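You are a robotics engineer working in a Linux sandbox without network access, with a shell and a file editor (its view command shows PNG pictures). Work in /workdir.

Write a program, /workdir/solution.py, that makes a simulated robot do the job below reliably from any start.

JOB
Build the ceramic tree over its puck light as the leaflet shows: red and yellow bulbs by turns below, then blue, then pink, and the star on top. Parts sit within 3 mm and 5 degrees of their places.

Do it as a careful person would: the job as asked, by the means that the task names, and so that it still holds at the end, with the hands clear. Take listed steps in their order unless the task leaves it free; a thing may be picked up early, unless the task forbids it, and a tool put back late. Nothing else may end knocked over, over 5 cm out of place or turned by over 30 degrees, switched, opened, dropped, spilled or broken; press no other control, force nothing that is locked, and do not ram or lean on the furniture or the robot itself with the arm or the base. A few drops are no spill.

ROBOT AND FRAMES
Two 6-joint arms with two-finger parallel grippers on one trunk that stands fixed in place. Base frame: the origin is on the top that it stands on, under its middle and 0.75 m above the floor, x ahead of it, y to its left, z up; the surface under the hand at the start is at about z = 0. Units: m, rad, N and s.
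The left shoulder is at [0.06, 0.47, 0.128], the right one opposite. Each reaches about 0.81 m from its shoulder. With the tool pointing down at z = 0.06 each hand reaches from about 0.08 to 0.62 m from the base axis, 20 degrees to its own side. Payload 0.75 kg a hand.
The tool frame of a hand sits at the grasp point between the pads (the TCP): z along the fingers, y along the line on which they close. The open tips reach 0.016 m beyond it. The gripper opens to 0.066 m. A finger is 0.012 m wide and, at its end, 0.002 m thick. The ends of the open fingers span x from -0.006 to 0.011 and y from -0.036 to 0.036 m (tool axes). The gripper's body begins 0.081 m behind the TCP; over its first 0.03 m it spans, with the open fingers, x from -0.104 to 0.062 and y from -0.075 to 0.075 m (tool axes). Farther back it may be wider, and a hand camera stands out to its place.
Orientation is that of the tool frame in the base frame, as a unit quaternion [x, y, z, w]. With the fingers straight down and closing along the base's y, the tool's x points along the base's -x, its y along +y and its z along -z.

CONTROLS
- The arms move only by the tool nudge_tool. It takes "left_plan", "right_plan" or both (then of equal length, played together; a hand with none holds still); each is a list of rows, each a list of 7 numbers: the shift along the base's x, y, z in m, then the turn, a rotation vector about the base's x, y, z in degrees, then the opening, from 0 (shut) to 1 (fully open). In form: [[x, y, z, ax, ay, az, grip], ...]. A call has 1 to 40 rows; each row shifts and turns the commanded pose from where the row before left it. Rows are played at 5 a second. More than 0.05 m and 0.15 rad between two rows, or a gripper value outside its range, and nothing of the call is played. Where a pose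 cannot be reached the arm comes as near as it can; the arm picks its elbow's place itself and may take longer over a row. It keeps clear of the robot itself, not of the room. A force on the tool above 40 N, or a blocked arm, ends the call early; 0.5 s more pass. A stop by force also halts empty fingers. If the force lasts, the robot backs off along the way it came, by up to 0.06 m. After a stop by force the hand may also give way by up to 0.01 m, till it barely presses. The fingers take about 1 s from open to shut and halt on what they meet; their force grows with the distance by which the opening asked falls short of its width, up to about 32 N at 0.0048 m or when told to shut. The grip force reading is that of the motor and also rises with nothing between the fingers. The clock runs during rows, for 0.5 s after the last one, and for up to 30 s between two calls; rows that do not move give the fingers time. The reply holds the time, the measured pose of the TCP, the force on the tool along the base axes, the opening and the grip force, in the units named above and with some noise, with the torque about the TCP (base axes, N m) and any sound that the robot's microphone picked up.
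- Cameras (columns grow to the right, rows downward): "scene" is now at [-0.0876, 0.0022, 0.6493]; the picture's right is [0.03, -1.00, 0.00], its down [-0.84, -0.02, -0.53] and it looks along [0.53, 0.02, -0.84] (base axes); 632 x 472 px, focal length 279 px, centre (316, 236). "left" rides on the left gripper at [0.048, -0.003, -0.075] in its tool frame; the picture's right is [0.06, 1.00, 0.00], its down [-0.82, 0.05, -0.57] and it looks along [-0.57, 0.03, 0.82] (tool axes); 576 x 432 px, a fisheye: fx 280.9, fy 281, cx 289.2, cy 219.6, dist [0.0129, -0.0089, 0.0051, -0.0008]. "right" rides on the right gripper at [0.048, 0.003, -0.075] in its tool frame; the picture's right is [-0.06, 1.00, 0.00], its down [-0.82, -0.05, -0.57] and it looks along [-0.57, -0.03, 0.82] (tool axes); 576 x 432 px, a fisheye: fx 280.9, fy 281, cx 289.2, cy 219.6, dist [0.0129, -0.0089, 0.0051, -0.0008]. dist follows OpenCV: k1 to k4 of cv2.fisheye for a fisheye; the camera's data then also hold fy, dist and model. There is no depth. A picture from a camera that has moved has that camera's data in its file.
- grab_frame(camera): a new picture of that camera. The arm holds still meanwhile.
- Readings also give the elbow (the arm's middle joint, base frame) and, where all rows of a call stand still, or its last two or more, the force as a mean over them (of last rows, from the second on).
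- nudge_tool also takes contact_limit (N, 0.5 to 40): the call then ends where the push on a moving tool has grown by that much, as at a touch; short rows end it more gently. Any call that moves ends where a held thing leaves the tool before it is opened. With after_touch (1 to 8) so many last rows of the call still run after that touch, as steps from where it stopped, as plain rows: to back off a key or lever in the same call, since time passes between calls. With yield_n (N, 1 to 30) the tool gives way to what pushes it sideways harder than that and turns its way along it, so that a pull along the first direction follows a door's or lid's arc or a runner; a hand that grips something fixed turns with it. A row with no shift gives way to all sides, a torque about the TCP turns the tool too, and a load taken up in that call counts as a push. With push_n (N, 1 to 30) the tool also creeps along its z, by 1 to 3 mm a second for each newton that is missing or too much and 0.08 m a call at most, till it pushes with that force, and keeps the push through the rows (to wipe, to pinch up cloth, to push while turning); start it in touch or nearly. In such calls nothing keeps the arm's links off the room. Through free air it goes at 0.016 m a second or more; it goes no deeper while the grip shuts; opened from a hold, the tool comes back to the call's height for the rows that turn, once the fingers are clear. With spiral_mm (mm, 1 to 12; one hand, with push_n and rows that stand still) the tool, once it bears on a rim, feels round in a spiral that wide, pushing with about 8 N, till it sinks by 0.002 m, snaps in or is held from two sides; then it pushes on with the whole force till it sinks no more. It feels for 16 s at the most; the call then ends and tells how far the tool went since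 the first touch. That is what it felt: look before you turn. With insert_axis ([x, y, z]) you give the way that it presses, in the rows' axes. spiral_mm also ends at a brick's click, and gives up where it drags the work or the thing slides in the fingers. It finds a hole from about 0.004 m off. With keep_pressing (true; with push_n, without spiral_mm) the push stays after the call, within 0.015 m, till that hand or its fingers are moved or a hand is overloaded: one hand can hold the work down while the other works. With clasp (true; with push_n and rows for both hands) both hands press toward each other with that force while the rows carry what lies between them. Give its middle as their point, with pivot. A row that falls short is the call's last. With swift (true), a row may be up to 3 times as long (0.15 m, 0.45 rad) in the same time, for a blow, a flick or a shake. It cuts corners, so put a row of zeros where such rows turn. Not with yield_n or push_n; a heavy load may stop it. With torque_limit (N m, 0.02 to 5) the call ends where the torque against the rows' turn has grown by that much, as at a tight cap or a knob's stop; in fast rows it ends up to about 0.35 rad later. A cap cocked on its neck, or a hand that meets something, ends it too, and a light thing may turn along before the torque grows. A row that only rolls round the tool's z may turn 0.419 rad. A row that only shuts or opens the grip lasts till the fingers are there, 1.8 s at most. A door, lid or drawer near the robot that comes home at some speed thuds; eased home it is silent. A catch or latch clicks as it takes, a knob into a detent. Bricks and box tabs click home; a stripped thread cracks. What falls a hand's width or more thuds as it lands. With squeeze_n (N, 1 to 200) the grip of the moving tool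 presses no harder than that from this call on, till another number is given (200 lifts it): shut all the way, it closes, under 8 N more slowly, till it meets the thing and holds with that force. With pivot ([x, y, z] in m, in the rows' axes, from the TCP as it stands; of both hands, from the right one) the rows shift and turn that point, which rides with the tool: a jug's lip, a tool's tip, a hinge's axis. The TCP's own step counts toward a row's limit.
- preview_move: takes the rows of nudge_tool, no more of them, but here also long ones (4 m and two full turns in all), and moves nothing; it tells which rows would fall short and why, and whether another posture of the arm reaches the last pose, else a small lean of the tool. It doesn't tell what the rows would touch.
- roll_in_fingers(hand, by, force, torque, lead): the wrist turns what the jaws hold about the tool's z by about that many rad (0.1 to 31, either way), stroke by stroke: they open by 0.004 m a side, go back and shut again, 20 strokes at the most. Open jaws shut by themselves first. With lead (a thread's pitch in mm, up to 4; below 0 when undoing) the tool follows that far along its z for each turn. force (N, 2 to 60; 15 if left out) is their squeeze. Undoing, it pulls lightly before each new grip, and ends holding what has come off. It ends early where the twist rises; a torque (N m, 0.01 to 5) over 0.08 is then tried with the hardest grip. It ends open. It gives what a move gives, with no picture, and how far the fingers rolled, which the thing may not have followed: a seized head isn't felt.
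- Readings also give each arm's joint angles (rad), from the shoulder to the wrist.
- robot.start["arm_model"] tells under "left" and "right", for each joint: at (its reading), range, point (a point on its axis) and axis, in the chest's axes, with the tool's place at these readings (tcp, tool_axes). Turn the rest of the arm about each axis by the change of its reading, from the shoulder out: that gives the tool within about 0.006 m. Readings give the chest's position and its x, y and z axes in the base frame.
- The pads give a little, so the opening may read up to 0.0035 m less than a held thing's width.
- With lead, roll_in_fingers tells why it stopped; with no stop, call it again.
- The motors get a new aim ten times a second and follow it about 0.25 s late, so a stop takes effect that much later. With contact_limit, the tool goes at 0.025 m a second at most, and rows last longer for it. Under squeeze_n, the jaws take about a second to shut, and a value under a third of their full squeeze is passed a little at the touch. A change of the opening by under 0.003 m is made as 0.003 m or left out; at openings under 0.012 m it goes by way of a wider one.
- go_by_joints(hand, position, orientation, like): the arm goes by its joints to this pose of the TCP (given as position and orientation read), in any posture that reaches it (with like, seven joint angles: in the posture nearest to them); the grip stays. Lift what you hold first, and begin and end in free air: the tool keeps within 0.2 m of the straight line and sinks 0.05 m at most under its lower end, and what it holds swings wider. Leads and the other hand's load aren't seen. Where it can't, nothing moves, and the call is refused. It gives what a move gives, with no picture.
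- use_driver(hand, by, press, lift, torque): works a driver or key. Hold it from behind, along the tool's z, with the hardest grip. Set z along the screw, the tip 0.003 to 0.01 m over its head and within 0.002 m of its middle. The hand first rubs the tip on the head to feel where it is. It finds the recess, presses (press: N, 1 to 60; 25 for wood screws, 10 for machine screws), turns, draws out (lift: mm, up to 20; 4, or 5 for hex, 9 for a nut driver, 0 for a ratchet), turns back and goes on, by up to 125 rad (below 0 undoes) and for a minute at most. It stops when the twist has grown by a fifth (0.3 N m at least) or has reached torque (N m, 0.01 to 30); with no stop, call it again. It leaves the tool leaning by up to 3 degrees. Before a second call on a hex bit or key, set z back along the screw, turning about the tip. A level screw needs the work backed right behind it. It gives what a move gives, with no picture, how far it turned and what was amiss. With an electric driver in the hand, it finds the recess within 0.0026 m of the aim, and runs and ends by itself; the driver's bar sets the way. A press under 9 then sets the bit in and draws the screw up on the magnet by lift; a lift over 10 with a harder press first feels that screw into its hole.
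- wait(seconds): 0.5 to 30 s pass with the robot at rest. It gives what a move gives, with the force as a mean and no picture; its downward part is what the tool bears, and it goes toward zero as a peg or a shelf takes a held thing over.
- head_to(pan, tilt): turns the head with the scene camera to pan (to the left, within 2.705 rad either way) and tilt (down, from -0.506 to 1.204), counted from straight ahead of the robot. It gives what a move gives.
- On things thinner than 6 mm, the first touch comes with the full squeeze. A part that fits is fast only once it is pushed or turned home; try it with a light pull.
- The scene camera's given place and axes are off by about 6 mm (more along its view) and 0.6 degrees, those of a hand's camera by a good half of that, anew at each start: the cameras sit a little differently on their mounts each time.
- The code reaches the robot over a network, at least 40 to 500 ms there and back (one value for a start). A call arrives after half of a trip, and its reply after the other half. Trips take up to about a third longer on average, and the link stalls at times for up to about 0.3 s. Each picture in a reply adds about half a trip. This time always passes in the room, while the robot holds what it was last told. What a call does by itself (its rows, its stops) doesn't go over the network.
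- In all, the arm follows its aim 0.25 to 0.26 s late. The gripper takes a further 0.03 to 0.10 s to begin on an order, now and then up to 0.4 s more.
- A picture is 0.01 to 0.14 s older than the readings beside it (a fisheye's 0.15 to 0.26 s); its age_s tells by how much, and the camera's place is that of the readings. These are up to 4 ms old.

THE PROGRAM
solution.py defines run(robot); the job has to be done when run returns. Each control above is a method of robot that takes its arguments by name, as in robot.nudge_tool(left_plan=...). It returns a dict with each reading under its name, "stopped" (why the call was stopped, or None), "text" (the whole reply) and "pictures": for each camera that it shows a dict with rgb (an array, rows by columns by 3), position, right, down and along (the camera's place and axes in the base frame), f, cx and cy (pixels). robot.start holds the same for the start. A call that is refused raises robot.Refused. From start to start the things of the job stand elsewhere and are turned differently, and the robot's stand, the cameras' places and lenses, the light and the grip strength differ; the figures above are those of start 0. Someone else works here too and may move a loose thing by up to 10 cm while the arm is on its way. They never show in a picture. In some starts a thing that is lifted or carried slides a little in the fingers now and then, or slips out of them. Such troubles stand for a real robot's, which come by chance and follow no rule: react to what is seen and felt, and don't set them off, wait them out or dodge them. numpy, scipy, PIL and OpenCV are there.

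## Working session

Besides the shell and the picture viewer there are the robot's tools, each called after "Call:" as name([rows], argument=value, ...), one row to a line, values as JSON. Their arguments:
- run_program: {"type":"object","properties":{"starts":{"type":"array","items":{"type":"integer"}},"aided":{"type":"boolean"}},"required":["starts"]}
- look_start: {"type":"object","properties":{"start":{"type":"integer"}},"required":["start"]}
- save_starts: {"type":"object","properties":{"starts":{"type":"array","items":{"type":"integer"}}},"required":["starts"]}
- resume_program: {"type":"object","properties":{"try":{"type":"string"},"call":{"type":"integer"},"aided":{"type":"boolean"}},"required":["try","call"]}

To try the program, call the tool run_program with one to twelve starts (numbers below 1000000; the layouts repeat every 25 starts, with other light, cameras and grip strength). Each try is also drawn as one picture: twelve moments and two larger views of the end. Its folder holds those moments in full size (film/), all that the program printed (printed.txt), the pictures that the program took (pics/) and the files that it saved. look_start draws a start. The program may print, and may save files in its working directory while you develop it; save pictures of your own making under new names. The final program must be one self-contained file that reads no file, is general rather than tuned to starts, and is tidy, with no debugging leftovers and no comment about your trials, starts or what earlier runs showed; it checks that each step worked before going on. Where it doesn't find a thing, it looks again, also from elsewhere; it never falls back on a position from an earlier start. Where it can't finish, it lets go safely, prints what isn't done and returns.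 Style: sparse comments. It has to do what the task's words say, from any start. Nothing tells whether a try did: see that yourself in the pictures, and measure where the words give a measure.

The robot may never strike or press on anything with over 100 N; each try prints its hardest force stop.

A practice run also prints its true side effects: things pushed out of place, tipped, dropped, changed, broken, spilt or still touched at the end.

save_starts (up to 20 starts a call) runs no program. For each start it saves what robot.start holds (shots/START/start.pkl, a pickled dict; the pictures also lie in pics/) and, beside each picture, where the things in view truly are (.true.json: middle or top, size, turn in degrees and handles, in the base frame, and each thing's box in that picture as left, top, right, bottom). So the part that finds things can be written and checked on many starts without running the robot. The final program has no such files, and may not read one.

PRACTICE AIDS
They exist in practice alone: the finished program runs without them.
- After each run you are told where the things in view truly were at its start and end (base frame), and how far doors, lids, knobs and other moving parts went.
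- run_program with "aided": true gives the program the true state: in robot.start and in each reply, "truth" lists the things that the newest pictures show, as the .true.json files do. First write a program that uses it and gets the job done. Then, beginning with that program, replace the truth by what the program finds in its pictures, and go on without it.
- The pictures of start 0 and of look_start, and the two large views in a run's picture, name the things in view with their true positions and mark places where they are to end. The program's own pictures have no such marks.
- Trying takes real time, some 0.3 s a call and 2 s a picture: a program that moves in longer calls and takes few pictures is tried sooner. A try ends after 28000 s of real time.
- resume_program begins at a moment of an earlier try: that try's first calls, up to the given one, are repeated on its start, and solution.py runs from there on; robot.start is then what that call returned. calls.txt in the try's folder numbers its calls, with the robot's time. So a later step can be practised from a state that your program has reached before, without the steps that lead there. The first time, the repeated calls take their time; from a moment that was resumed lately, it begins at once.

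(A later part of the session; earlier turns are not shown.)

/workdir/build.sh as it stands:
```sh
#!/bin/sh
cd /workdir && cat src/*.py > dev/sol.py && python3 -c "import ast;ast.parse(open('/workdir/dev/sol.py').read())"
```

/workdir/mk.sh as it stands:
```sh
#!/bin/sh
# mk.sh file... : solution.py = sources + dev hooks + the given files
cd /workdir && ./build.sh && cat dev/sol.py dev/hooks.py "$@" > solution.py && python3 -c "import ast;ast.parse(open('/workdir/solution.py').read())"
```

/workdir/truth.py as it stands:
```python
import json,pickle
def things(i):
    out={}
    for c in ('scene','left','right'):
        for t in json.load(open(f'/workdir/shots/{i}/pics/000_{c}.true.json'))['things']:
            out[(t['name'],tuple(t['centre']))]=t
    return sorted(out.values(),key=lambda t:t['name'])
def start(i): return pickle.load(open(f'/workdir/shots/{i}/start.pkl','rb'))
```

```bash
cd /workdir; cat src/g_bench.py
```

```text
# ---------------------------------------------------------------- looking and moving

FREE = [0.05, 0.05, 0.05, 0.1, 0.1, 0.3]
STANDING = [0.05, 0.05, 0.0003, 0.002, 0.002, 0.3]
FIXED = [0.05, 0.05, 0.001, 0.002, 0.002, 0.3]


class Bench:
    """What is known of the things on the table, and safe motion among them."""

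    def __init__(self, robot):
        self.robot, self.calibration = robot, Calibration()
        self.left, self.right = (Arm(robot, side, self.calibration) for side in ('left', 'right'))
        self.base, self.puck, self.star = Base('base', COLLAR_TOP), Puck('puck light'), Star('star')
        self.rack = Rack('rack', RACK_HOLES)
        self.tiers = [Tier('large tier', ['red', 'yellow'] * 3, 79.6, 13.2, 74, 35, 56.5, 21.3, 75),
                      Tier('medium tier', ['blue'] * 5, 56.7, 13.3, 50, 27, 50, 15.4, 67),
                      Tier('small tier', ['pink'] * 3, 36.8, 11.7, 31, 13, 50, 9.4, 68)]
        self.tiers[2].holes = np.vstack([self.tiers[2].holes, 0.0655 * UP])
        self.bulbs, self.landmarks = [], []
        self.cards = np.array([0.0]), np.array([0.62])

    @property
    def things(self):
        every = [self.base, self.puck, self.star, self.rack] + self.tiers + self.bulbs
        return [thing for thing in every if thing.T is not None and thing.where != 'hand']

    def room(self, without=None):
        return Room(self.cards, [b for thing in self.things if thing is not without for b in thing.blocks()])

    def other(self, arm):
        return self.left if arm is self.right else self.right

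    def arms_for(self, p):
        return sorted((self.left, self.right), key=lambda arm: norm(p - arm.chain.shoulder) + 0.05 * (arm is self.left))

    def loose(self, colour):
        return [bulb for bulb in self.bulbs if bulb.colour == colour and bulb.where == 'table']

    # ---- motion

    def lifted(self, arm, T, z):
        """T raised to a height, and drawn toward the shoulder as far as reach requires."""
        for back in np.arange(0, 0.21, 0.03):
            pose = shifted(T, max(z - T[2, 3], 0) * UP - back * heading(arm.azimuth(T[:3, 3])))
            if arm.joints_for(pose) is not None:
                return pose
        return T

    def routes(self, arm, goal):
        start = arm.T
        yield [goal]
        top = max(start[2, 3], goal[2, 3])
        azimuth = (arm.azimuth(start[:3, 3]) + arm.azimuth(goal[:3, 3])) / 2
        for z in top + np.array([0, 0.03, 0.06, 0.1, 0.15, 0.2, 0.26]):
            up, over = self.lifted(arm, start, z), self.lifted(arm, goal, z)
            yield [up, over, goal]
            home = tool_pose((arm.chain.shoulder + 0.3 * heading(azimuth)) * [1, 1, 0] + z * UP, azimuth, 15 * DEG)
            yield [up, home, over, goal]

    def travel(self, arm, goal, opening=None):
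        """Goes to a pose by the first route that keeps clear of everything."""
        if norm(goal[:3, 3] - self.parking(arm)[:3, 3]) > 0.01:
            self.park(self.other(arm))
        room, best = self.room(), (-np.inf, None, None)
        points = np.vstack([hand_points(max(arm.opening, opening or 0)), arm.load])
        for route in self.routes(arm, goal):
            route = [T for T, after in zip(route, route[1:]) if min(norm(difference(T, U)) for U in (after, arm.T)) > 0.005] + [goal]
            try:
                path = [arm.q] + arm.path(route, 0.015)
            except Trouble:
                continue
            gaps = np.array([room.arm_clearance(arm, q, points) for q in path])
            gone = np.r_[0, np.cumsum(norm(np.diff([arm.chain.pose(q)[:3, 3] for q in path], axis=0)))]
            need = np.minimum(0.025, np.minimum(gaps[0] - 0.003 + 0.25 * gone, gaps[-1] - 0.003 + 0.25 * (gone[-1] - gone)))
            if (gaps - need).min() > best[0]:
                best = (gaps - need).min(), route, gaps.min()
            if best[0] >= 0:
                break
        if best[0] < -0.012:
            raise Trouble('the %s arm has no clear way' % arm.side)
        arm.move(*best[1], opening=opening)

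    def rate(self, arm, T, points, room, rise=0.0, wanted=0.012, least=0.0005, lift=3.0):
        """The cost of working at a pose: small where it is roomy and well in reach, infinite where it cannot be done."""
        gap = room.clearance(apply(T, points), lift)
        low = arm.joints_for(T) if gap > least else None
        high = arm.joints_for(shifted(T, rise * UP)) if rise and low is not None else low
        if high is None or np.abs(high - low).max() > 0.9 or room.arm_clearance(arm, low, points, lift) <= least:
            return np.inf
        if any(norm(difference(T, bad) * [3, 3, 1, 1, 1, 1]) < 0.15 for bad in arm.refused):
            return np.inf
        return 8 * max(1 - gap / wanted, 0) ** 3 + 2 * max(1 - gap / wanted, 0) ** 2 + 0.1 * abs(low[5]) + 2 * max(0.8 - high[2], 0) + max(0.7 - low[4], 0)

    def view_pose(self, arm, point, distance, turn=0.0, pitch=0.0):
        """A pose from which the hand's camera sees a point well, about so turned from the arm's own direction."""
        room, points, azimuth = self.room(), hand_points(FULL_OPENING), arm.azimuth(point)
        options = sorted((abs(a - turn) + 2 * abs(b - pitch) + 1500 * farther, a, b, farther) for farther in (0, 0.04, 0.08)
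                         for a in range(turn - 120, turn + 121, 20) for b in range(-20, 41, 10))
        for _, a, b, farther in options:
            T = tool_pose(point, azimuth + a * DEG, b * DEG)
            T = shifted(T, -T[:3, :3] @ [0.012, 0, distance + farther])
            if self.rate(arm, T, points, room, least=0.03, lift=1) < np.inf:
                return T
        raise Trouble('the %s arm cannot look there' % arm.side)

    def look_at(self, arm, point, distance, turn=0, pitch=0):
        self.travel(arm, self.view_pose(arm, point, distance, turn, pitch), FULL_OPENING)
        return arm.look()

    def parking(self, arm):
        return tool_pose(arm.chain.shoulder * [1, 0.96, 0] + [0.28, 0, 0.3], 0.0)

    def park(self, arm):
        if norm(arm.place - self.parking(arm)[:3, 3]) > 0.04:
            self.travel(arm, self.parking(arm))

    # ---- close looks

    def hidden(self, view, things, margin):
        """Where these things or the fingers are in a picture."""
        shape = view.rgb.shape[:2]
        canvas = np.zeros(shape, np.uint8)
        for thing in things:
            if (thing.middle - view.eye) @ view.T[:3, 2] > 0.05:
                canvas |= stencil(view, thing.T, thing.hulls, shape)
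        if view.dist is not None:
            canvas |= stencil(view, view.tool, finger_points(view.width), shape)
        return cv2.dilate(canvas, np.ones((2 * margin + 1,) * 2)).astype(bool)

    def note_holes(self, view, thing, reach=0.012, least=2):
        """Refines the calibration and the pose of a thing by its holes. Tells whether they were seen."""
        tier = thing is not self.rack
        turn = 15 * DEG if thing.sure or not tier else thing.symmetry / 2
        T, which, uv = match_holes(view, thing.holes, thing.T, reach, turn, 0.004 if thing.sure else 0.006, tier)
        if len(which) < least:
            return False
        if thing.body is None:
            thing.body = Body(self.calibration, T, FREE if T[2, 3] > 0.01 else STANDING if tier else FIXED)
        trials = [np.arange(len(which))] + [np.delete(np.arange(len(which)), k) for k in range(len(which)) if len(which) > 3]
        for keep in trials:
            if self.calibration.add(view.arm, view, [(thing.body, thing.holes[which[keep]])], uv[keep]):
                thing.sure = True
                view.refresh()
                return True
        if not thing.sure:
            thing.body = None
        return False

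    def note_base(self, view):
        T = measure_collar(view, self.base.T)
        if T is None:
            return False
        self.base.body = self.base.body or Body(self.calibration, T, STANDING)
        self.base.sure = True
        return self.calibration.add(view.arm, view, [(self.base.body, COLLAR_TOP)], view.project(apply(T, COLLAR_TOP)))

    def note_star(self, view):
        T = measure_star(view, self.star, apply(self.rack.T, RACK_HOLES) - PEG * UP)
        if T is not None:
            self.star.put(T, True)
            self.bulbs = [bulb for bulb in self.bulbs if bulb.sure or bulb.colour != 'yellow' or norm((bulb.place - T[:3, 3])[:2]) > 0.028]
        return T is not None

    def note_bulbs(self, view):
        """Brings the list of loose bulbs up to date with what a hand's camera sees from above."""
        hidden = self.hidden(view, [thing for thing in self.things if thing is not self.rack and
                                    (thing.where == 'tree' or not isinstance(thing, Bulb))], 3)

        def plain(p, radius):
            uv = view.project(p + lathe([(radius, 0), (radius / 2, 0)], 10))
            near = norm(p - view.eye) < 0.25 and view.steepness(p) > 0.8
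            return near and view.inside(uv, 6).all() and not sample(hidden, uv).any()

        for colour in HUES:
            listed, seen = self.loose(colour), []
            for patch in blobs(view.masks[colour] & ~hidden, 25):
                pixel = patch.mean(0)
                place = view.on_level(pixel, 0.018)
                bulb = min(listed, key=lambda b: norm(view.project(b.middle) - pixel), default=None)
                miss = np.inf if bulb is None else norm(view.on_level(pixel, bulb.middle[2]) - bulb.middle)
                if miss > (0.012 if bulb and bulb.sure else 0.035) or bulb in seen:
                    bulb = Bulb(colour)
                seen.append(bulb)
                if bulb.sure and miss < 0.004 or not plain(place, 13) or place[0] > np.interp(place[1], *self.cards):
                    continue
                T = measure_bulb(view, bulb, pixel, self.rack)
                if T is not None:
                    bulb.put(T, True)
                    if bulb not in self.bulbs:
                        self.bulbs.append(bulb)
            for bulb in listed:
                if bulb not in seen and plain(bulb.middle, 10 if bulb.sure else 25):
                    self.bulbs.remove(bulb)

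    def sight(self, view, thing):
        """Measures a thing anew. Tells whether it was seen about where it is thought to be."""
        if isinstance(thing, Tier):
            if thing.sure and self.note_holes(view, thing):
                return True
            thing.put(thing.T, False, thing.where)
            return self.note_holes(view, thing, 0.05, 3)
        if thing is self.puck:
            T = measure_puck(view, thing.T, 0.035, freedoms((4, 4, 0)))
            thing.put(thing.T if T is None else T, T is not None)
        elif thing.sure:
            turn = 10 if thing is self.star or thing.lying else 0
            quality, T = measure_coloured(view, thing, thing.T, 0.006, freedoms((3, 3, 0), (0, 0, turn)), view.T[:3, 2])
            if quality > thing.least_quality and view.steepness(thing.middle) > 0.6:
                quality, T = measure_coloured(view, thing, thing.T, 0.006, freedoms((3, 3, 0), (0, 0, turn)))
                thing.put(T)
            thing.sure = quality > thing.least_quality
        elif thing is self.star:
            self.note_star(view)
        else:
            self.note_bulbs(view)
        return thing.sure

    def inspect(self, thing):
        """Looks at a thing from above, and from other sides if need be. Tells whether it is there."""
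        distance = 0.085 + 0.5 * getattr(thing, 'radius', 0)
        for arm in self.arms_for(thing.middle):
            for turn, pitch in ((0, 0), (70, 0), (-70, 10)):
                try:
                    view = self.look_at(arm, thing.middle, distance, turn, pitch)
                except Trouble:
                    break
                if self.sight(view, thing):
                    return True
                if thing not in self.things:
                    return False
            else:
                break
        return False

    # ---- wide looks

    def scene(self):
        """A picture from the head, its place corrected by the things that the hands have measured."""
        self.park(self.left)
        self.park(self.right)
        view = View(self.robot.grab_frame(camera='scene')['pictures']['scene'])
        errors = [thing.place - spotted for thing, spotted in self.landmarks if thing.sure]
        if errors:
            view.T = shifted(view.T, np.mean(errors, 0) * [1, 1, 0])
        return view

    def wide_views(self):
        """Pictures from the head, then from the hands all over the table."""
        yield self.scene()
        for arm, x, y in ((self.right, 0.38, -0.18), (self.right, 0.18, -0.18), (self.right, 0.24, -0.4), (self.right, 0.42, -0.4),
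                          (self.right, 0.02, -0.22), (self.left, 0.38, 0.08), (self.left, 0.18, 0.1), (self.left, 0.35, 0.33),
                          (self.left, 0.05, 0.22)):
            try:
                yield self.look_at(arm, np.array([x, y, 0]), 0.19)
            except Trouble:
                continue

    def spot(self, view):
        """Notes the rough places of all things whose places are not known."""
        maps = classes(view)
        built = [thing for thing in self.things if thing.where == 'tree']
        maps['green'] &= ~self.hidden(view, built + [tier for tier in self.tiers if tier.sure], 5)
        for thing, finder in ((self.base, spot_base), (self.rack, spot_rack), (self.puck, spot_puck)):
            if thing.T is None:
                thing.put(finder(view, maps))
        for tier in self.tiers:
            if tier.T is None:
                taken = [(other.place, other.radius + 0.03) for other in self.tiers if other.T is not None]
                tier.put(spot_tier(view, maps, tier, taken))
        if view.dist is not None and self.rack.sure:
            self.note_bulbs(view)
        known = list(self.bulbs)
        for colour, place in spot_bulbs(view, maps, self.hidden(view, built + [self.star] * self.star.sure, 4)):
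            near = [bulb for bulb in known if bulb.colour == colour and norm((bulb.middle - place)[:2]) < 0.03]
            if near:
                known.remove(min(near, key=lambda bulb: norm(bulb.middle - place)))
            elif self.room().clearance(place[None] + 0.08 * UP) > 0:
                self.bulbs.append(Bulb(colour))
                self.bulbs[-1].put(frame(place * [1, 1, 0]))

    def find(self, thing):
        """Makes sure of the pose of the puck or a tier, searching for it if it is not where it was."""
        if thing.T is not None and self.inspect(thing):
            return
        thing.put(None)
        for view in self.wide_views():
            self.spot(view)
            if thing.T is not None and self.inspect(thing):
                return
            thing.put(None)
        raise GiveUp('the %s was not found' % thing.name)

    def inspect_bulbs(self):
        while True:
            bulb = min((bulb for bulb in self.bulbs if not bulb.sure), key=lambda b: norm(b.place - self.right.place), default=None)
            if bulb is None:
                return
            if not self.inspect(bulb) and bulb in self.bulbs:
                self.bulbs.remove(bulb)

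    def find_bulbs(self, colour, count):
        """Makes sure of the poses of so many loose bulbs of a colour."""
        views = self.wide_views()
        self.inspect_bulbs()
        while len(self.loose(colour)) < count:
            view = next(views, None)
            if view is None:
                return
            self.spot(view)
            self.inspect_bulbs()
```

```bash
cd /workdir; cat src/h_job.py src/i_tree.py
```

```text
# ---------------------------------------------------------------- picking and placing

RISE = 0.035


class Builder(Bench):
    """Takes things up and seats them. A seat is a function that gives the pose where a thing belongs."""

    def places(self, thing, goal, held):
        """The tool's poses that put a held thing at its goal."""
        return [goal @ upright((0, 0, 0), a) @ inv(held) for a in np.arange(0, 2 * np.pi - 0.01, thing.symmetry)]

    def best_place(self, arm, thing, goal, held, room):
        points = hand_points(thing.span(inv(held)) + 0.010)
        return min(((self.rate(arm, T, points, room, RISE), T) for T in self.places(thing, goal, held)), key=lambda t: t[0])

    def plan(self, thing, goal, grasps=None):
        """The cheapest way to take a thing so that it can be put at a goal: cost, arm and grasp."""
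        room, best = self.room(thing), (np.inf, None, None)
        slack = 0.003 * UP * getattr(thing, 'lying', False)
        arms = [arm for arm in self.arms_for(thing.place) if norm(thing.place - arm.chain.shoulder) < 0.8]
        for cost, poses in grasps or thing.grasps():
            for arm in arms:
                if cost >= best[0]:
                    return best
                points, placing = hand_points(thing.span(poses[0]) + PLAY), {}
                for picking, k in sorted((self.rate(arm, shifted(thing.T @ T, slack), points, room, RISE), k) for k, T in enumerate(poses)):
                    if cost + picking >= best[0]:
                        break
                    alike = k % round(thing.symmetry / (2 * np.pi) * len(thing.spins))
                    if alike not in placing:
                        placing[alike] = self.best_place(arm, thing, goal, inv(poses[k]), room)[0]
                    best = min(best, (cost + picking + placing[alike], arm, poses[k]), key=lambda t: t[0])
        return best

    def settle(self, arm, T, tolerance, point=PAD, tries=4):
        """Corrects the tool's pose until a point of it is within a level distance of where it should be."""
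        for _ in range(tries):
            miss = apply(T, point) - apply(arm.T, point)
            if norm(miss[:2]) < tolerance and abs(miss[2]) < 0.002:
                return
            arm.move(T, stride=0.008)

    def pick(self, thing, goal, grasps=None):
        """Takes a thing up and tells with which arm."""
        for _ in range(4):
            _, arm, grasp = self.plan(thing, goal, grasps)
            if arm is None:
                raise Trouble('no grasp of the %s lets it be put in place' % thing.name)
            planned, span = thing.T, thing.span(grasp)
            self.travel(arm, shifted(planned @ grasp, RISE * UP), span + PLAY)
            if not self.sight(arm.look(), thing):
                raise Trouble('the %s is not where it was' % thing.name)
            if norm(difference(thing.T, planned) * [1, 1, 1, 0.02, 0.02, 0.02]) < 0.004:
                break
        T = thing.T @ grasp
        self.settle(arm, shifted(T, 0.026 * UP), 0.002)
        arm.move(shifted(T, 0.004 * UP), stride=0.008)
        self.settle(arm, T, 0.001, tries=2)
        arm.grip(0, squeeze_n=thing.squeeze)
        if abs(arm.width - span) > 0.004:
            thing.sure = False
            self.let_go(arm)
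            raise Trouble('the %s was not caught' % thing.name)
        held, thing.where = inv(arm.T) @ thing.T, 'hand'
        arm.hold(thing, shifted(held, [0, -apply(held, apply(grasp, PAD)[2] * UP)[1], 0]))
        arm.move(shifted(T, 0.012 * UP), stride=0.005, free=False, rest=0)
        arm.move(shifted(T, RISE * UP), stride=0.012)
        return arm

    def let_go(self, arm):
        heavy = arm.thing is not None and arm.thing.sag
        arm.hold(None)
        if heavy:
            arm.move(arm.T, free=False, rest=0)
        arm.grip(arm.width + 0.012, rest=1)
        arm.move(shifted(arm.T, 0.012 * UP), shifted(arm.T, RISE * UP), stride=0.008)

    def measure_held(self, view):
        """Measures how the thing sits in the fingers."""
        arm, thing = view.arm, view.arm.thing
        T, axes = view.tool @ arm.held, view.tool[:3, :3]
        lever = T[:3, 3] - apply(view.tool, PAD)
        if isinstance(thing, Tier):
            guess, which, uv = match_holes(view, thing.sockets, T, 0.015, 12 * DEG, 0.006)
            freedom = np.vstack([freedoms((1.5, 0.5, 1.5), (0.7, 3, 0), axes, lever), freedoms((0, 0, 0), (0, 0, 3))])
            T = fit_points(view, thing.sockets[which], uv, T, freedom)[0] if len(which) else None
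        elif thing is self.puck:
            T = measure_puck(view, T, 0.006, freedoms((2, 0.6, 1), (0, 0, 0), axes), axes[:, 2])
        else:
            T, share = measure_shaded(view, thing, T, freedoms((1.2, 0.3, 1.2), (0.5, 3, 0.5), axes, lever))
            T = T if share > 0.4 else None
        if T is not None:
            arm.held = inv(view.tool) @ T
        return T is not None

    def hover(self, arm, thing, goal):
        """Holds the thing over its goal, aside just so far that the camera sees past it."""
        cost, T = self.best_place(arm, thing, goal, arm.held, self.room())
        if cost == np.inf:
            raise Trouble('the %s cannot be put in place as it is held' % thing.name)
        above = shifted(T, (thing.entry + 0.018) * UP)
        if thing.entry == PEG:
            away, ring = -unit(T[:3, 0] * [1, 1, 0]), goal[:3, 3] + lathe([(6.5, 8)], 12)
            view = View(self.robot.start['pictures'][arm.side])
            for aside in np.arange(0, 0.025, 0.003):
                pose = shifted(above, aside * away)
                view.T = pose @ arm.mount
                if not sample(stencil(view, pose @ arm.held, thing.parts, view.rgb.shape[:2]), view.project(ring)).any():
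                    above = pose
                    break
        self.travel(arm, above)
        return inv(goal) @ T @ arm.held

    def aim(self, view, goal, tier, socket):
        """The goal of a peg, moved to where its socket is seen."""
        _, which, uv = match_holes(view, tier.holes[socket:socket + 1], tier.T, 0.003, 0, 0.003)
        if not len(which):
            return goal
        plane = tier.T @ frame(tier.holes[socket])
        return shifted(goal, plane[:3, :3] @ on_plane(view, uv[0], plane))

    def lower(self, arm, goal, socket, error):
        """Lowers the held thing into its place, aimed off by a possible error. Tells whether it went in."""
        thing = arm.thing
        spin = self.hover(arm, thing, goal)
        view = arm.look()
        self.measure_held(view)
        if socket:
            goal = self.aim(view, goal, *socket)
        T = goal @ spin @ inv(arm.held)
        T = shifted(T, tool_pose((0, 0, 0), yaw_of(T @ np.diag([-1, 1, -1, 1])))[:3, :2] @ error)
        above = shifted(T, (thing.entry + 0.003) * UP)
        arm.move(shifted(above, 0.007 * UP), shifted(above, 0.002 * UP), stride=0.008)
        self.settle(arm, above, 0.0006, arm.held[:3, 3])
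        arm.move(T, stride=0.003, free=False)
        self.note('lowered', arm, T)
        if arm.place[2] - T[2, 3] < 0.45 * thing.entry:
            return True
        arm.move(shifted(above, 0.005 * UP), stride=0.008, free=False)
        return False

    def install(self, thing, goal, socket=None):
        """Carries a thing to its place and lets go. Gives a picture of it there."""
        arm = self.pick(thing, goal)
        if isinstance(thing, Tier):
            self.measure_held(arm.look())
        for error in np.array([[0, 0], [0, 0], [1.8, 0], [-1.8, 0], [0, 1.8], [0, -1.8], [3.4, 0], [-3.4, 0]]) * MM:
            if self.lower(arm, goal, socket, error):
                self.let_go(arm)
                thing.put(goal, False, 'tree')
                return arm.look()
        raise Trouble('the %s does not go into its place' % thing.name)

    def free_places(self, arm, radius):
        """Places on the table with room round them, the best first."""
        room, ring = self.room(), np.vstack([circle(radius, 0.004, 12), [0.004 * UP]])
        places = np.mgrid[0.05:0.5:0.025, -0.5:0.5:0.025, 0:1].reshape(3, -1).T
        places = places[np.abs(norm(places - arm.chain.shoulder) - 0.38) < 0.13]
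        gaps = np.array([room.clearance(p + ring, 20) for p in places])
        order = np.argsort(0.1 * norm(places - arm.place) - np.minimum(gaps, 0.05))
        return places[order][gaps[order] > 0.01]

    def set_down(self, arm, goal):
        thing = arm.thing
        cost, T = self.best_place(arm, thing, shifted(goal, 0.003 * UP), arm.held, self.room())
        if cost < np.inf:
            self.travel(arm, shifted(T, RISE * UP))
            arm.move(shifted(T, -0.003 * UP), stride=0.005, free=False)
            self.let_go(arm)
            thing.put(goal)
        return cost < np.inf

    def recover(self):
        """Leaves both hands empty and clear after a mishap."""
        for arm in (self.left, self.right):
            thing = arm.thing
            if thing is not None:
                arm.grip(0)
                if arm.width < thing.width - 0.004:
                    thing.put(upright((arm.T @ arm.held)[:3, 3] * [1, 1, 0], yaw_of(arm.T @ arm.held)))
                    arm.hold(None)
                    arm.grip(PLAY)
            if self.room().clearance(apply(arm.T, np.vstack([hand_points(arm.width), arm.load]))) < 0.01:
                arm.move(self.lifted(arm, arm.T, arm.place[2] + RISE), stride=0.01, free=False)
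            if arm.thing is not None:
                for place in self.free_places(arm, norm(thing.points[:, :2]).max())[:40]:
                    poses = [upright(place, a) for a in np.arange(0, thing.symmetry, 2 * SPIN)]
                    if isinstance(thing, Bulb):
                        poses += [lying_pose(place + 0.0061 * UP, arm.azimuth(place) + a) for a in (np.pi, 0)]
                    if any(self.set_down(arm, T) for T in poses):
                        break


# ---------------------------------------------------------------- the job

CROWN = 0.135


class Job(Builder):
    def __init__(self, robot):
        super().__init__(robot)
        self.line, self.sockets = 0.0, {}

    # ---- getting ready

    def calibrate_cameras(self):
        for arm in (self.left, self.right):
            picture = self.robot.start['pictures'][arm.side]
            for _ in range(3):
                found = locate_camera(picture, arm.nominal_mount, arm.width)
                if found:
                    self.calibration.add_prior(arm.index[6:], *found)
                    break
                self.travel(arm, tool_pose(arm.place * [0.8, 0.8, 1], 0.0))
                picture = self.robot.grab_frame(camera=arm.side)['pictures'][arm.side]

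    def overview(self):
        for view in self.wide_views():
            if view.dist is None:
                self.cards = spot_cards(view, classes(view))
            self.spot(view)
            if all(thing.T is not None for thing in [self.base, self.rack, self.puck] + self.tiers):
                self.landmarks = [(thing, thing.place) for thing in (self.base, self.rack) if view.dist is None]
                return
        raise GiveUp('not all parts were found')

    def calibrate(self, arm):
        """Looks at the tier nearest to an arm from several sides, then at the base."""
        tier = min(self.tiers, key=lambda t: norm(t.place - arm.chain.shoulder) - 2 * t.radius)
        seen = 0
        for turn, pitch in ((0, 0), (70, 10), (-70, 10), (0, 30), (40, 0), (-40, 20), (110, 0), (-110, 0)):
            if self.sight(self.look_at(arm, tier.middle, 0.09 + 0.6 * tier.radius, turn, pitch), tier):
                seen += 1
            elif not tier.sure:
                self.find(tier)
            if seen == 4:
                break
        self.measure_base(arm)

    def measure_base(self, arm):
        seen = 0
        for turn, pitch in ((0, 10), (60, 20), (-60, 20), (0, 30), (100, 0)):
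            seen += self.note_base(self.look_at(arm, apply(self.base.T, COLLAR_TOP[0]), 0.07, turn, pitch))
            if seen == 2:
                return
        if not seen:
            raise GiveUp('the base was not seen from near')

    def survey_rack(self):
        arm, views = self.arms_for(self.rack.place)[0], []
        for turn, pitch, along in ((0, 0, 0), (80, 0, -0.04), (-80, 0, 0.04), (0, 30, 0), (40, 0, 0), (-40, 10, 0)):
            views.append(self.look_at(arm, apply(self.rack.T, [0, along, RACK_TOP]), 0.12, turn, pitch))
            views[-1].used = self.note_holes(views[-1], self.rack, 0.02, 3)
            if sum(view.used for view in views) == 3:
                break
        if not self.rack.sure:
            raise GiveUp('the rack was not seen from near')
        for view in views:
            view.refresh()
            if not self.star.sure:
                self.note_star(view)
        for bulb in self.loose('yellow'):
            if not self.star.sure and self.rack.covers(bulb.place, 0.02):
                self.note_star(self.look_at(arm, bulb.middle, 0.08, -30, 20))
        for view in views:
            self.note_bulbs(view)

    def prepare(self):
        if self.base.T is None:
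            self.calibrate_cameras()
            self.overview()
            for arm in (self.left, self.right):
                self.calibrate(arm)
        self.survey_rack()
        colours = [colour for tier in self.tiers for colour in tier.colours]
        for colour in HUES:
            self.find_bulbs(colour, colours.count(colour))
        # One red, one blue and one pink socket lie on this line, and the star faces along it.
        self.line = self.right.azimuth(self.base.place) + 60 * DEG
        return True

    # ---- the steps; each tells whether it is done

    def fit_puck(self):
        goal = upright(self.base.place + BASE_SEAT * UP)
        if not self.puck.sure:
            self.find(self.puck)
        view = self.install(self.puck, goal)
        if not self.sight(view, self.puck):
            self.find(self.puck)
        self.puck.where = 'tree' if norm(self.puck.place - goal[:3, 3]) < 0.003 else 'table'
        return self.puck.where == 'tree'

    def tier_goal(self, tier):
        k = self.tiers.index(tier)
        if k == 0:
            return upright(self.base.place + BASE_SEAT * UP, self.line)
        below = self.tiers[k - 1]
        return upright(apply(below.T, below.shoulder * UP), yaw_of(self.tiers[0].T))

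    def fit_tier(self, tier):
        self.find(tier)
        self.sight(self.install(tier, self.tier_goal(tier)), tier)
        seen = 0
        for turn in (0, 70, -70, 35, -35):
            seen += self.sight(self.look_at(self.right, tier.middle, 0.08 + 0.6 * tier.radius, turn, 10), tier)
            if seen == 3:
                break
        goal = self.tier_goal(tier)
        turn = wrap(yaw_of(tier.T) - yaw_of(goal), tier.symmetry)
        if tier.sure and norm(tier.place - goal[:3, 3]) < 0.003 and max(tilt_of(tier.T), abs(turn)) < 3 * DEG:
            return True
        tier.where = 'table'
        return False

    def socket_goal(self, tier, socket):
        return tier.T @ frame(tier.holes[socket] + (SOCKET_TOP - PEG) * UP)

    def seated(self, view, thing, tier, socket):
        """True if a bulb or the star is seen in its socket, False if the socket is seen empty, else None."""
        goal = self.socket_goal(tier, socket)
        if len(match_holes(view, tier.holes[socket:socket + 1], tier.T, 0.003, 0, 0.002)[1]):
            return False
        quality, T = measure_coloured(view, thing, goal, 0.003, freedoms((2, 2, 0), (0, 0, 5 * (thing is self.star))))
        return True if quality > thing.least_quality - 0.1 and norm(T[:3, 3] - goal[:3, 3]) < 0.0025 else None

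    def confirm(self, view, thing, tier, socket):
        """Checks that a bulb or the star sits in its socket, from other sides if the picture leaves doubt."""
        goal = self.socket_goal(tier, socket)
        verdict = self.seated(view, thing, tier, socket)
        for turn in (0, 60, -60):
            if verdict is None:
                view = self.look_at(self.right, apply(goal, 0.02 * UP), 0.07, turn, 10)
                verdict = self.seated(view, thing, tier, socket)
        if verdict:
            thing.put(goal, True, 'tree')
            self.sockets[tier, socket] = thing
        else:
            thing.put(upright((goal[:3, 3] + 0.04 * unit(goal[:3, 3] - tier.place)) * [1, 1, 0]))
            self.sockets.pop((tier, socket), None)
        return bool(verdict)

    def lay_elsewhere(self, bulb):
        """Lays a lying bulb where, and so that, the hand can take it up at a slant."""
        arm, room, slanting = self.right, self.room(bulb), bulb.grasps()[0][1][0]
        places = [p for p in self.free_places(arm, 0.03) if norm(p - self.base.place) > CROWN + 0.02]
        for place in places[:90:3]:
            for turn in (0, 30, -30, 60, -60, 90, -90):
                T = lying_pose(place + 0.0061 * UP, arm.azimuth(place) + np.pi + turn * DEG)
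                raised = shifted(T, 0.003 * UP)
                useful = self.rate(arm, raised @ slanting, hand_points(bulb.width + PLAY), room, RISE) < 1.5
                if useful and self.plan(bulb, raised, bulb.flat_grasps())[1]:
                    self.set_down(self.pick(bulb, raised, bulb.flat_grasps()), T)
                    return
        raise Trouble('the %s cannot be taken where it lies' % bulb.name)

    def clear_site(self):
        """Moves away lying bulbs that the large tier would overhang."""
        for bulb in list(self.bulbs):
            if bulb.sure and bulb.lying and norm(bulb.middle - self.base.place) < CROWN:
                self.lay_elsewhere(bulb)
        self.inspect_bulbs()
        return not any(bulb.lying and norm(bulb.middle - self.base.place) < CROWN for bulb in self.bulbs)

    def fit_bulb(self, tier, colour):
        """Lying bulbs go first, into the sockets that suit their slanting grasp; upright ones fill the far sockets first."""
        free = [k for k, c in enumerate(tier.colours) if c == colour and (tier, k) not in self.sockets]
        self.find_bulbs(colour, len(free))
        bulbs = sorted(self.loose(colour), key=lambda b: (not b.lying, norm(b.place - self.base.place)))
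        if not bulbs:
            raise GiveUp('a %s bulb was not found' % colour)
        goals = {k: self.socket_goal(tier, k) for k in free}
        if bulbs[0].lying:
            bulb = bulbs[0]
            cost, socket = min((self.plan(bulb, goals[k])[0], k) for k in free)
            if cost > 6:
                self.lay_elsewhere(bulb)
                return False
        else:
            socket = max(free, key=lambda k: norm(goals[k][:3, 3] - self.right.chain.shoulder))
            bulb = next((bulb for bulb in bulbs if self.plan(bulb, goals[socket])[0] < 4), bulbs[0])
        return self.confirm(self.install(bulb, goals[socket], (tier, socket)), bulb, tier, socket)

    def fit_star(self):
        top = self.tiers[-1]
        if not self.star.sure and not self.inspect(self.star):
            raise GiveUp('the star was not found upright')
        view = self.install(self.star, self.socket_goal(top, 3), (top, 3))
        return self.confirm(view, self.star, top, 3)

    def steps(self):
        steps = [('survey', self.prepare), ('clearing round the base', self.clear_site), (self.puck.name, self.fit_puck)]
        for tier in self.tiers:
            steps.append((tier.name, partial(self.fit_tier, tier)))
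            steps += [('%s bulb' % colour, partial(self.fit_bulb, tier, colour)) for colour in tier.colours]
        return steps + [(self.star.name, self.fit_star)]

    def attempt(self, step):
        for _ in range(6):
            try:
                if step():
                    return
            except Trouble as trouble:
                print(trouble)
                self.recover()
        raise GiveUp('a step failed again and again')


def run(robot):
    job = Job(robot)
    steps = job.steps()
    try:
        while steps:
            job.attempt(steps[0][1])
            steps.pop(0)
        print('The tree is built.')
    except (GiveUp, Trouble) as reason:
        print('Gave up: %s. Not done: %s.' % (reason, ', '.join(name for name, _ in steps)))
    for action in (job.recover, partial(job.park, job.right), partial(job.park, job.left)):
        with suppress(Trouble):
            action()
```

```bash
cd /workdir; cat dev/hooks.py dev/full.py dev/dry2.py dev/h.py
```

```text
# ---- development hooks
import pickle, time, traceback, sys
np.set_printoptions(precision=1, suppress=True, linewidth=190)
VIEWS, MOVES, LOG = [], [], open('log.txt', 'w', buffering=1)
def log(*a): print(*a, file=LOG)
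def mm(v): return np.round(np.asarray(v) * 1000, 1)
def md(d): return np.round(np.r_[d[:3] * 1000, np.degrees(d[3:])], 1)
_look, _follow = Arm.look, Arm.follow
def _logged(self):
    pic = self.robot.grab_frame(camera=self.side)['pictures'][self.side]; v = HandView(pic, self); r = self.reply
    if self.side + '_orientation' in r: log('   drift', mm(np.array(pic['position']) - (frame(r[self.side + '_position'], Rotation.from_quat(r[self.side + '_orientation']).as_matrix()) @ self.nominal_mount)[:3, 3]), 'model', mm(self.chain.pose(self.q)[:3, 3] - r[self.side + '_position']))
    VIEWS.append(dict(tag=sys._getframe(1).f_code.co_name + '/' + sys._getframe(2).f_code.co_name, rgb=cv2.imencode('.png', v.rgb)[1], focal=v.focal, centre=v.centre, dist=v.dist, T=v.T, tool=v.tool,
                      width=v.width, side=self.side, q=v.q, held=self.held, thing=self.thing and self.thing.name, time=self.reply['time']))
    v.n = len(VIEWS) - 1; log(' view', v.n, VIEWS[-1]['tag'], self.side, self.reply['time']); return v
def _followed(self, path, *a, **k):
    q0 = self.q.copy()
    try: _follow(self, path, *a, **k)
    finally:
        e = difference(self.chain.pose(self.q), self.chain.pose(path[-1])) if path else np.zeros(6)
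        f = sys._getframe(2)
        MOVES.append(dict(side=self.side, q0=q0, path=path, aim=self.aim.copy(), q=self.q.copy(), free=k.get('free', True), thing=self.thing and self.thing.name, by=f.f_code.co_name, e=e, T=self.T, time=self.reply['time']))
        log('   move', f.f_code.co_name, self.side[0], mm(self.place), 'err', md(e), 'w %.1f' % (self.width * 1000), 'F', self.force, self.reply['time'], self.reply.get('sound') or '', self.reply['stopped'] or '')
Arm.look, Arm.follow = _logged, _followed
def wrap_log(cls, name, show):
    f = getattr(cls, name)
    def g(self, *a, **k):
        pre = show(self, a, None, None); r = f(self, *a, **k); log(' ', name, show(self, a, r, pre)); return r
    setattr(cls, name, g)
def _pose(t): return None if t.T is None else md(difference(t.T, np.eye(4)))
wrap_log(Bench, 'note_holes', lambda s, a, r, p: (a[1].name, r, round(getattr(s.calibration, 'misfit', 0)), _pose(a[1]), np.degrees(a[0].arm.offsets)))
wrap_log(Bench, 'note_base', lambda s, a, r, p: (r, round(getattr(s.calibration, 'misfit', 0)), _pose(s.base)))
wrap_log(Bench, 'sight', lambda s, a, r, p: a[1].T if r is None else (a[1].name, r, _pose(a[1]), 'moved', md(difference(a[1].T, p))))
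wrap_log(Builder, 'measure_held', lambda s, a, r, p: a[0].arm.held if r is None else (r, 'grip point', mm(apply(a[0].arm.held, a[0].arm.thing.grip_height * UP)), 'change', md(difference(a[0].arm.held, p))))
wrap_log(Builder, 'aim', lambda s, a, r, p: r is not None and mm(r[:3, 3] - a[1][:3, 3]))
wrap_log(Builder, 'plan', lambda s, a, r, p: r and (a[0].name, round(r[0], 2), r[1] and r[1].side, r[1] and round(180 - np.degrees(tilt_of(r[2])))))
def dump(extra=None):
    pickle.dump((VIEWS, dict(extra or {}, moves=MOVES)), open('views.pkl', 'wb'))

def note(self, what, arm, T):
    log('  NOTE', what, arm.thing.name, md(difference(arm.T, T)))
    if NOTE_LOOK: arm.look()
NOTE_LOOK = False
Builder.note = note
wrap_log(Job, 'seated', lambda s, a, r, p: (a[1].name, a[3], r))
_mc = measure_coloured
def measure_coloured(view, thing, T, *a):
    q, U = _mc(view, thing, T, *a)
    if sys._getframe(1).f_code.co_name in ('seated', 'sight'): log('   fit', thing.name, round(q, 2), md(difference(U, T)))
    return q, U
_attempt = Job.attempt
def attempt(self, step):
    def logged():
        name = getattr(step, 'func', step).__name__; log('STEP', name, [getattr(a, 'name', a) for a in getattr(step, 'args', ())])
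        try: r = step()
        except Trouble as t: log('TROUBLE', t); raise
        if not r: print('redo', name, self.right.reply['time']); log('REDO')
        return r
    _attempt(self, logged)
Job.attempt = attempt
_init, _run = Job.__init__, run
def init(self, robot):
    global JOB
    _init(self, robot); JOB = self
Job.__init__ = init
def run(robot):
    try: _run(robot)
    except Exception: traceback.print_exc()
    dump(dict(things=[(t.name, t.where, t.sure, t.T) for t in JOB.things]))
"""planning and motion with perception stubbed out: dry2.py START..."""
import sys; sys.path[:0]=['/workdir','/workdir/dev']
import importlib,numpy as np,os,time
from truth import *
D='/tmp/d%d'%os.getpid(); os.mkdir(D); os.chdir(D); S=importlib.import_module('solution')
src=open('/workdir/dev/dry.py').read(); exec(src[src.index('class Dry'):src.index('S.run(')])
J=S.Job
def sight(self,view,thing): thing.sure=True; return True
J.sight=sight; J.note_base=lambda s,v:(setattr(s.base,'sure',True),True)[1]
J.measure_held=lambda s,v:True; J.aim=lambda s,v,g,*a:g; J.note_bulbs=lambda s,v:None
J.note_holes=lambda s,v,t,*a:(setattr(t,'sure',True),True)[1]
J.seated=lambda s,*a:True
S.measure_coloured=lambda v,t,T,*a:(1.0,T)
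def note_star(s,v):
    s.star.put(s.rack.T@S.frame(S.RACK_HOLES[10]-S.PEG*S.UP),True); return True
J.note_star=note_star
_ov=J.overview
def overview(s):
    _ov(s); tr=things(s.robot.i)
    errs=[]
    for t in s.tiers+[s.puck]:
        for x in tr:
            if x['name'].startswith(t.name.split()[0]):
                errs.append(np.array(x['centre'])*[1,1,0]-t.place); t.put(S.upright(np.array(x['centre'])*[1,1,0],np.radians(x['yaw']+90)),True)
    e=np.median(errs,0); s.base.put(S.shifted(s.base.T,e),True); s.rack.put(S.shifted(s.rack.T,0.6*e),True)
    H=S.apply(s.rack.T,S.RACK_HOLES); inr=[np.array(x['centre']) for x in tr if 'bulb' in x['name'] and x['centre'][2]>0.024]
    for _ in range(2):
        H=S.apply(s.rack.T,S.RACK_HOLES); s.rack.put(S.shifted(s.rack.T,np.mean([p-H[S.norm(H-p).argmin()] for p in inr],0)*[1,1,0]),True)
    H=S.apply(s.rack.T,S.RACK_HOLES); note_star(s,None)
    y=min(s.loose('yellow'),key=lambda b:S.norm(b.place-s.star.place)); s.bulbs.remove(y)
    todo=list(s.bulbs)
    for x in tr:
        if 'bulb' not in x['name']: continue
        c=np.array(x['centre']); b=min([b for b in todo if b.colour in x['name']],key=lambda b:S.norm(b.place-c)); todo.remove(b)
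        b.put(S.lying_pose(c*[1,1,0]+0.0061*S.UP,float(os.environ.get('LIE',np.random.rand()*6.28))) if x['tilt']>45 else S.frame(c-0.0185*S.UP),True)
    for b in todo:
        p=b.place+0.6*e; k=S.norm((H-p)[:,:2]).argmin()
        b.put(S.frame(H[k]-S.PEG*S.UP if s.rack.covers(p,0.005) else p),True)
J.overview=overview
_grip=S.Arm.grip
def grip(self,o,*a,**k):
    _grip(self,o,*a,**k)
    if o==0: self.width=self.robot.w=sys._getframe(1).f_locals['span']
S.Arm.grip=grip
for i in map(int,sys.argv[1:]):
    np.random.seed(i); d=Dry(i); d.i=i; t=time.time(); print('== start',i); S.LOG.seek(0); S.LOG.truncate(); S.run(d); import re; print('costly',' '.join('%s:%s/%s'%(a[:3],b,c) for a,b,c in re.findall(r"plan \('([a-z ]+)', (?:np.float64\()?([0-9.inf]+)\)?, \S+ (\S+)\)\n(?= +move)",open('log.txt').read()) if float(b)>1.5)); print('sim %.0f s, cpu %.0f s, views %d'%(d.t,time.time()-t,len(S.VIEWS))); S.VIEWS.clear()
    if os.environ.get('MAP'):
        import cv2
        im=np.full((560,560,3),255,'u1'); P=lambda p:(int(-p[1]*900+80),int(540-p[0]*900))
        for b in S.JOB.room().blocks:
            c=np.array([[1,1],[1,-1],[-1,-1],[-1,1]])*b[3:5]@S.rot([0,0,b[2]])[:2,:2].T+b[:2]; g=int(max(0,200-b[6]*2000))
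            pts=np.array([P(p+b[5]*S.heading(a)[:2]) for p in c for a in np.arange(24)*np.pi/12]); cv2.polylines(im,[cv2.convexHull(pts)],True,(g,g,g))
        for b in S.JOB.bulbs:
            col={'red':(0,0,255),'blue':(255,0,0),'pink':(255,0,255),'yellow':(0,190,220)}[b.colour]; cv2.circle(im,P(b.middle),4,col,-1); cv2.line(im,P(b.middle),P(S.apply(b.T,0.05*S.UP)),col,2)
        cv2.polylines(im,[np.array([P((x,y)) for y,x in zip(*S.JOB.cards)])],False,(0,128,0)); cv2.putText(im,str(i),(5,20),0,0.7,(0,0,0),2)
        MAPS=globals().get('MAPS',[])+[im]; cv2.imwrite('/workdir/v/a.png',np.vstack([np.hstack((MAPS+[im*0])[k:k+2]) for k in range(0,len(MAPS),2)]))
import sys,pickle,time; sys.path[:0]=['/workdir','/workdir/dev']
from sol import *
import sol
from truth import *
np.set_printoptions(precision=3,suppress=True,linewidth=170)
class Fake:
    def __init__(s,start): s.start=start
def mkview(arm,e):
    arm.read(e['r']); v=View(e['pic'],arm.T@arm.mount); v.q,v.arm,v.tool,v.width=arm.q,arm,arm.T,arm.width; return v
def repose(v):
    a=v.arm; v.tool=a.chain.pose(v.q+a.offsets); v.T=v.tool@a.mount; return v
def bgr(v): return np.ascontiguousarray(np.clip(v.colours,0,255).astype('u1')[...,::-1])
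def grid(ims,cols,out='/workdir/v/a.png'):
    ims=list(ims)
    while len(ims)%cols: ims.append(ims[0]*0)
    cv2.imwrite(out,np.vstack([np.hstack(ims[i:i+cols]) for i in range(0,len(ims),cols)]))
def crop(v,c,h,size,*sets):
    s=size/(2*h); M=np.array([[s,0,-(c[0]-h)*s],[0,s,-(c[1]-h)*s]]); im=cv2.warpAffine(bgr(v),M,(size,size),flags=cv2.INTER_CUBIC)
    for uv,col in zip(sets,[(0,255,0),(255,255,0),(0,0,255)]):
        for p in np.reshape(uv,(-1,2)): cv2.circle(im,tuple(np.round((M@[p[0],p[1],1])*16).astype(int).tolist()),16,col,-1,cv2.LINE_AA,4)
    return im
def load(run):
    V,X=pickle.load(open(f'/workdir/runs/{run}/views.pkl','rb')); out=[]
    for d in V:
        v=View.__new__(View); v.__dict__.update(d); out.append(v)
        if v.rgb.ndim<3: v.rgb=cv2.imdecode(v.rgb,1)
    return out,X
```

```bash
cd /workdir; sed -i 's/^NOTE_LOOK = False/NOTE_LOOK = False/' dev/full.py; ./mk.sh dev/full.py
```

```text
(no output)
```

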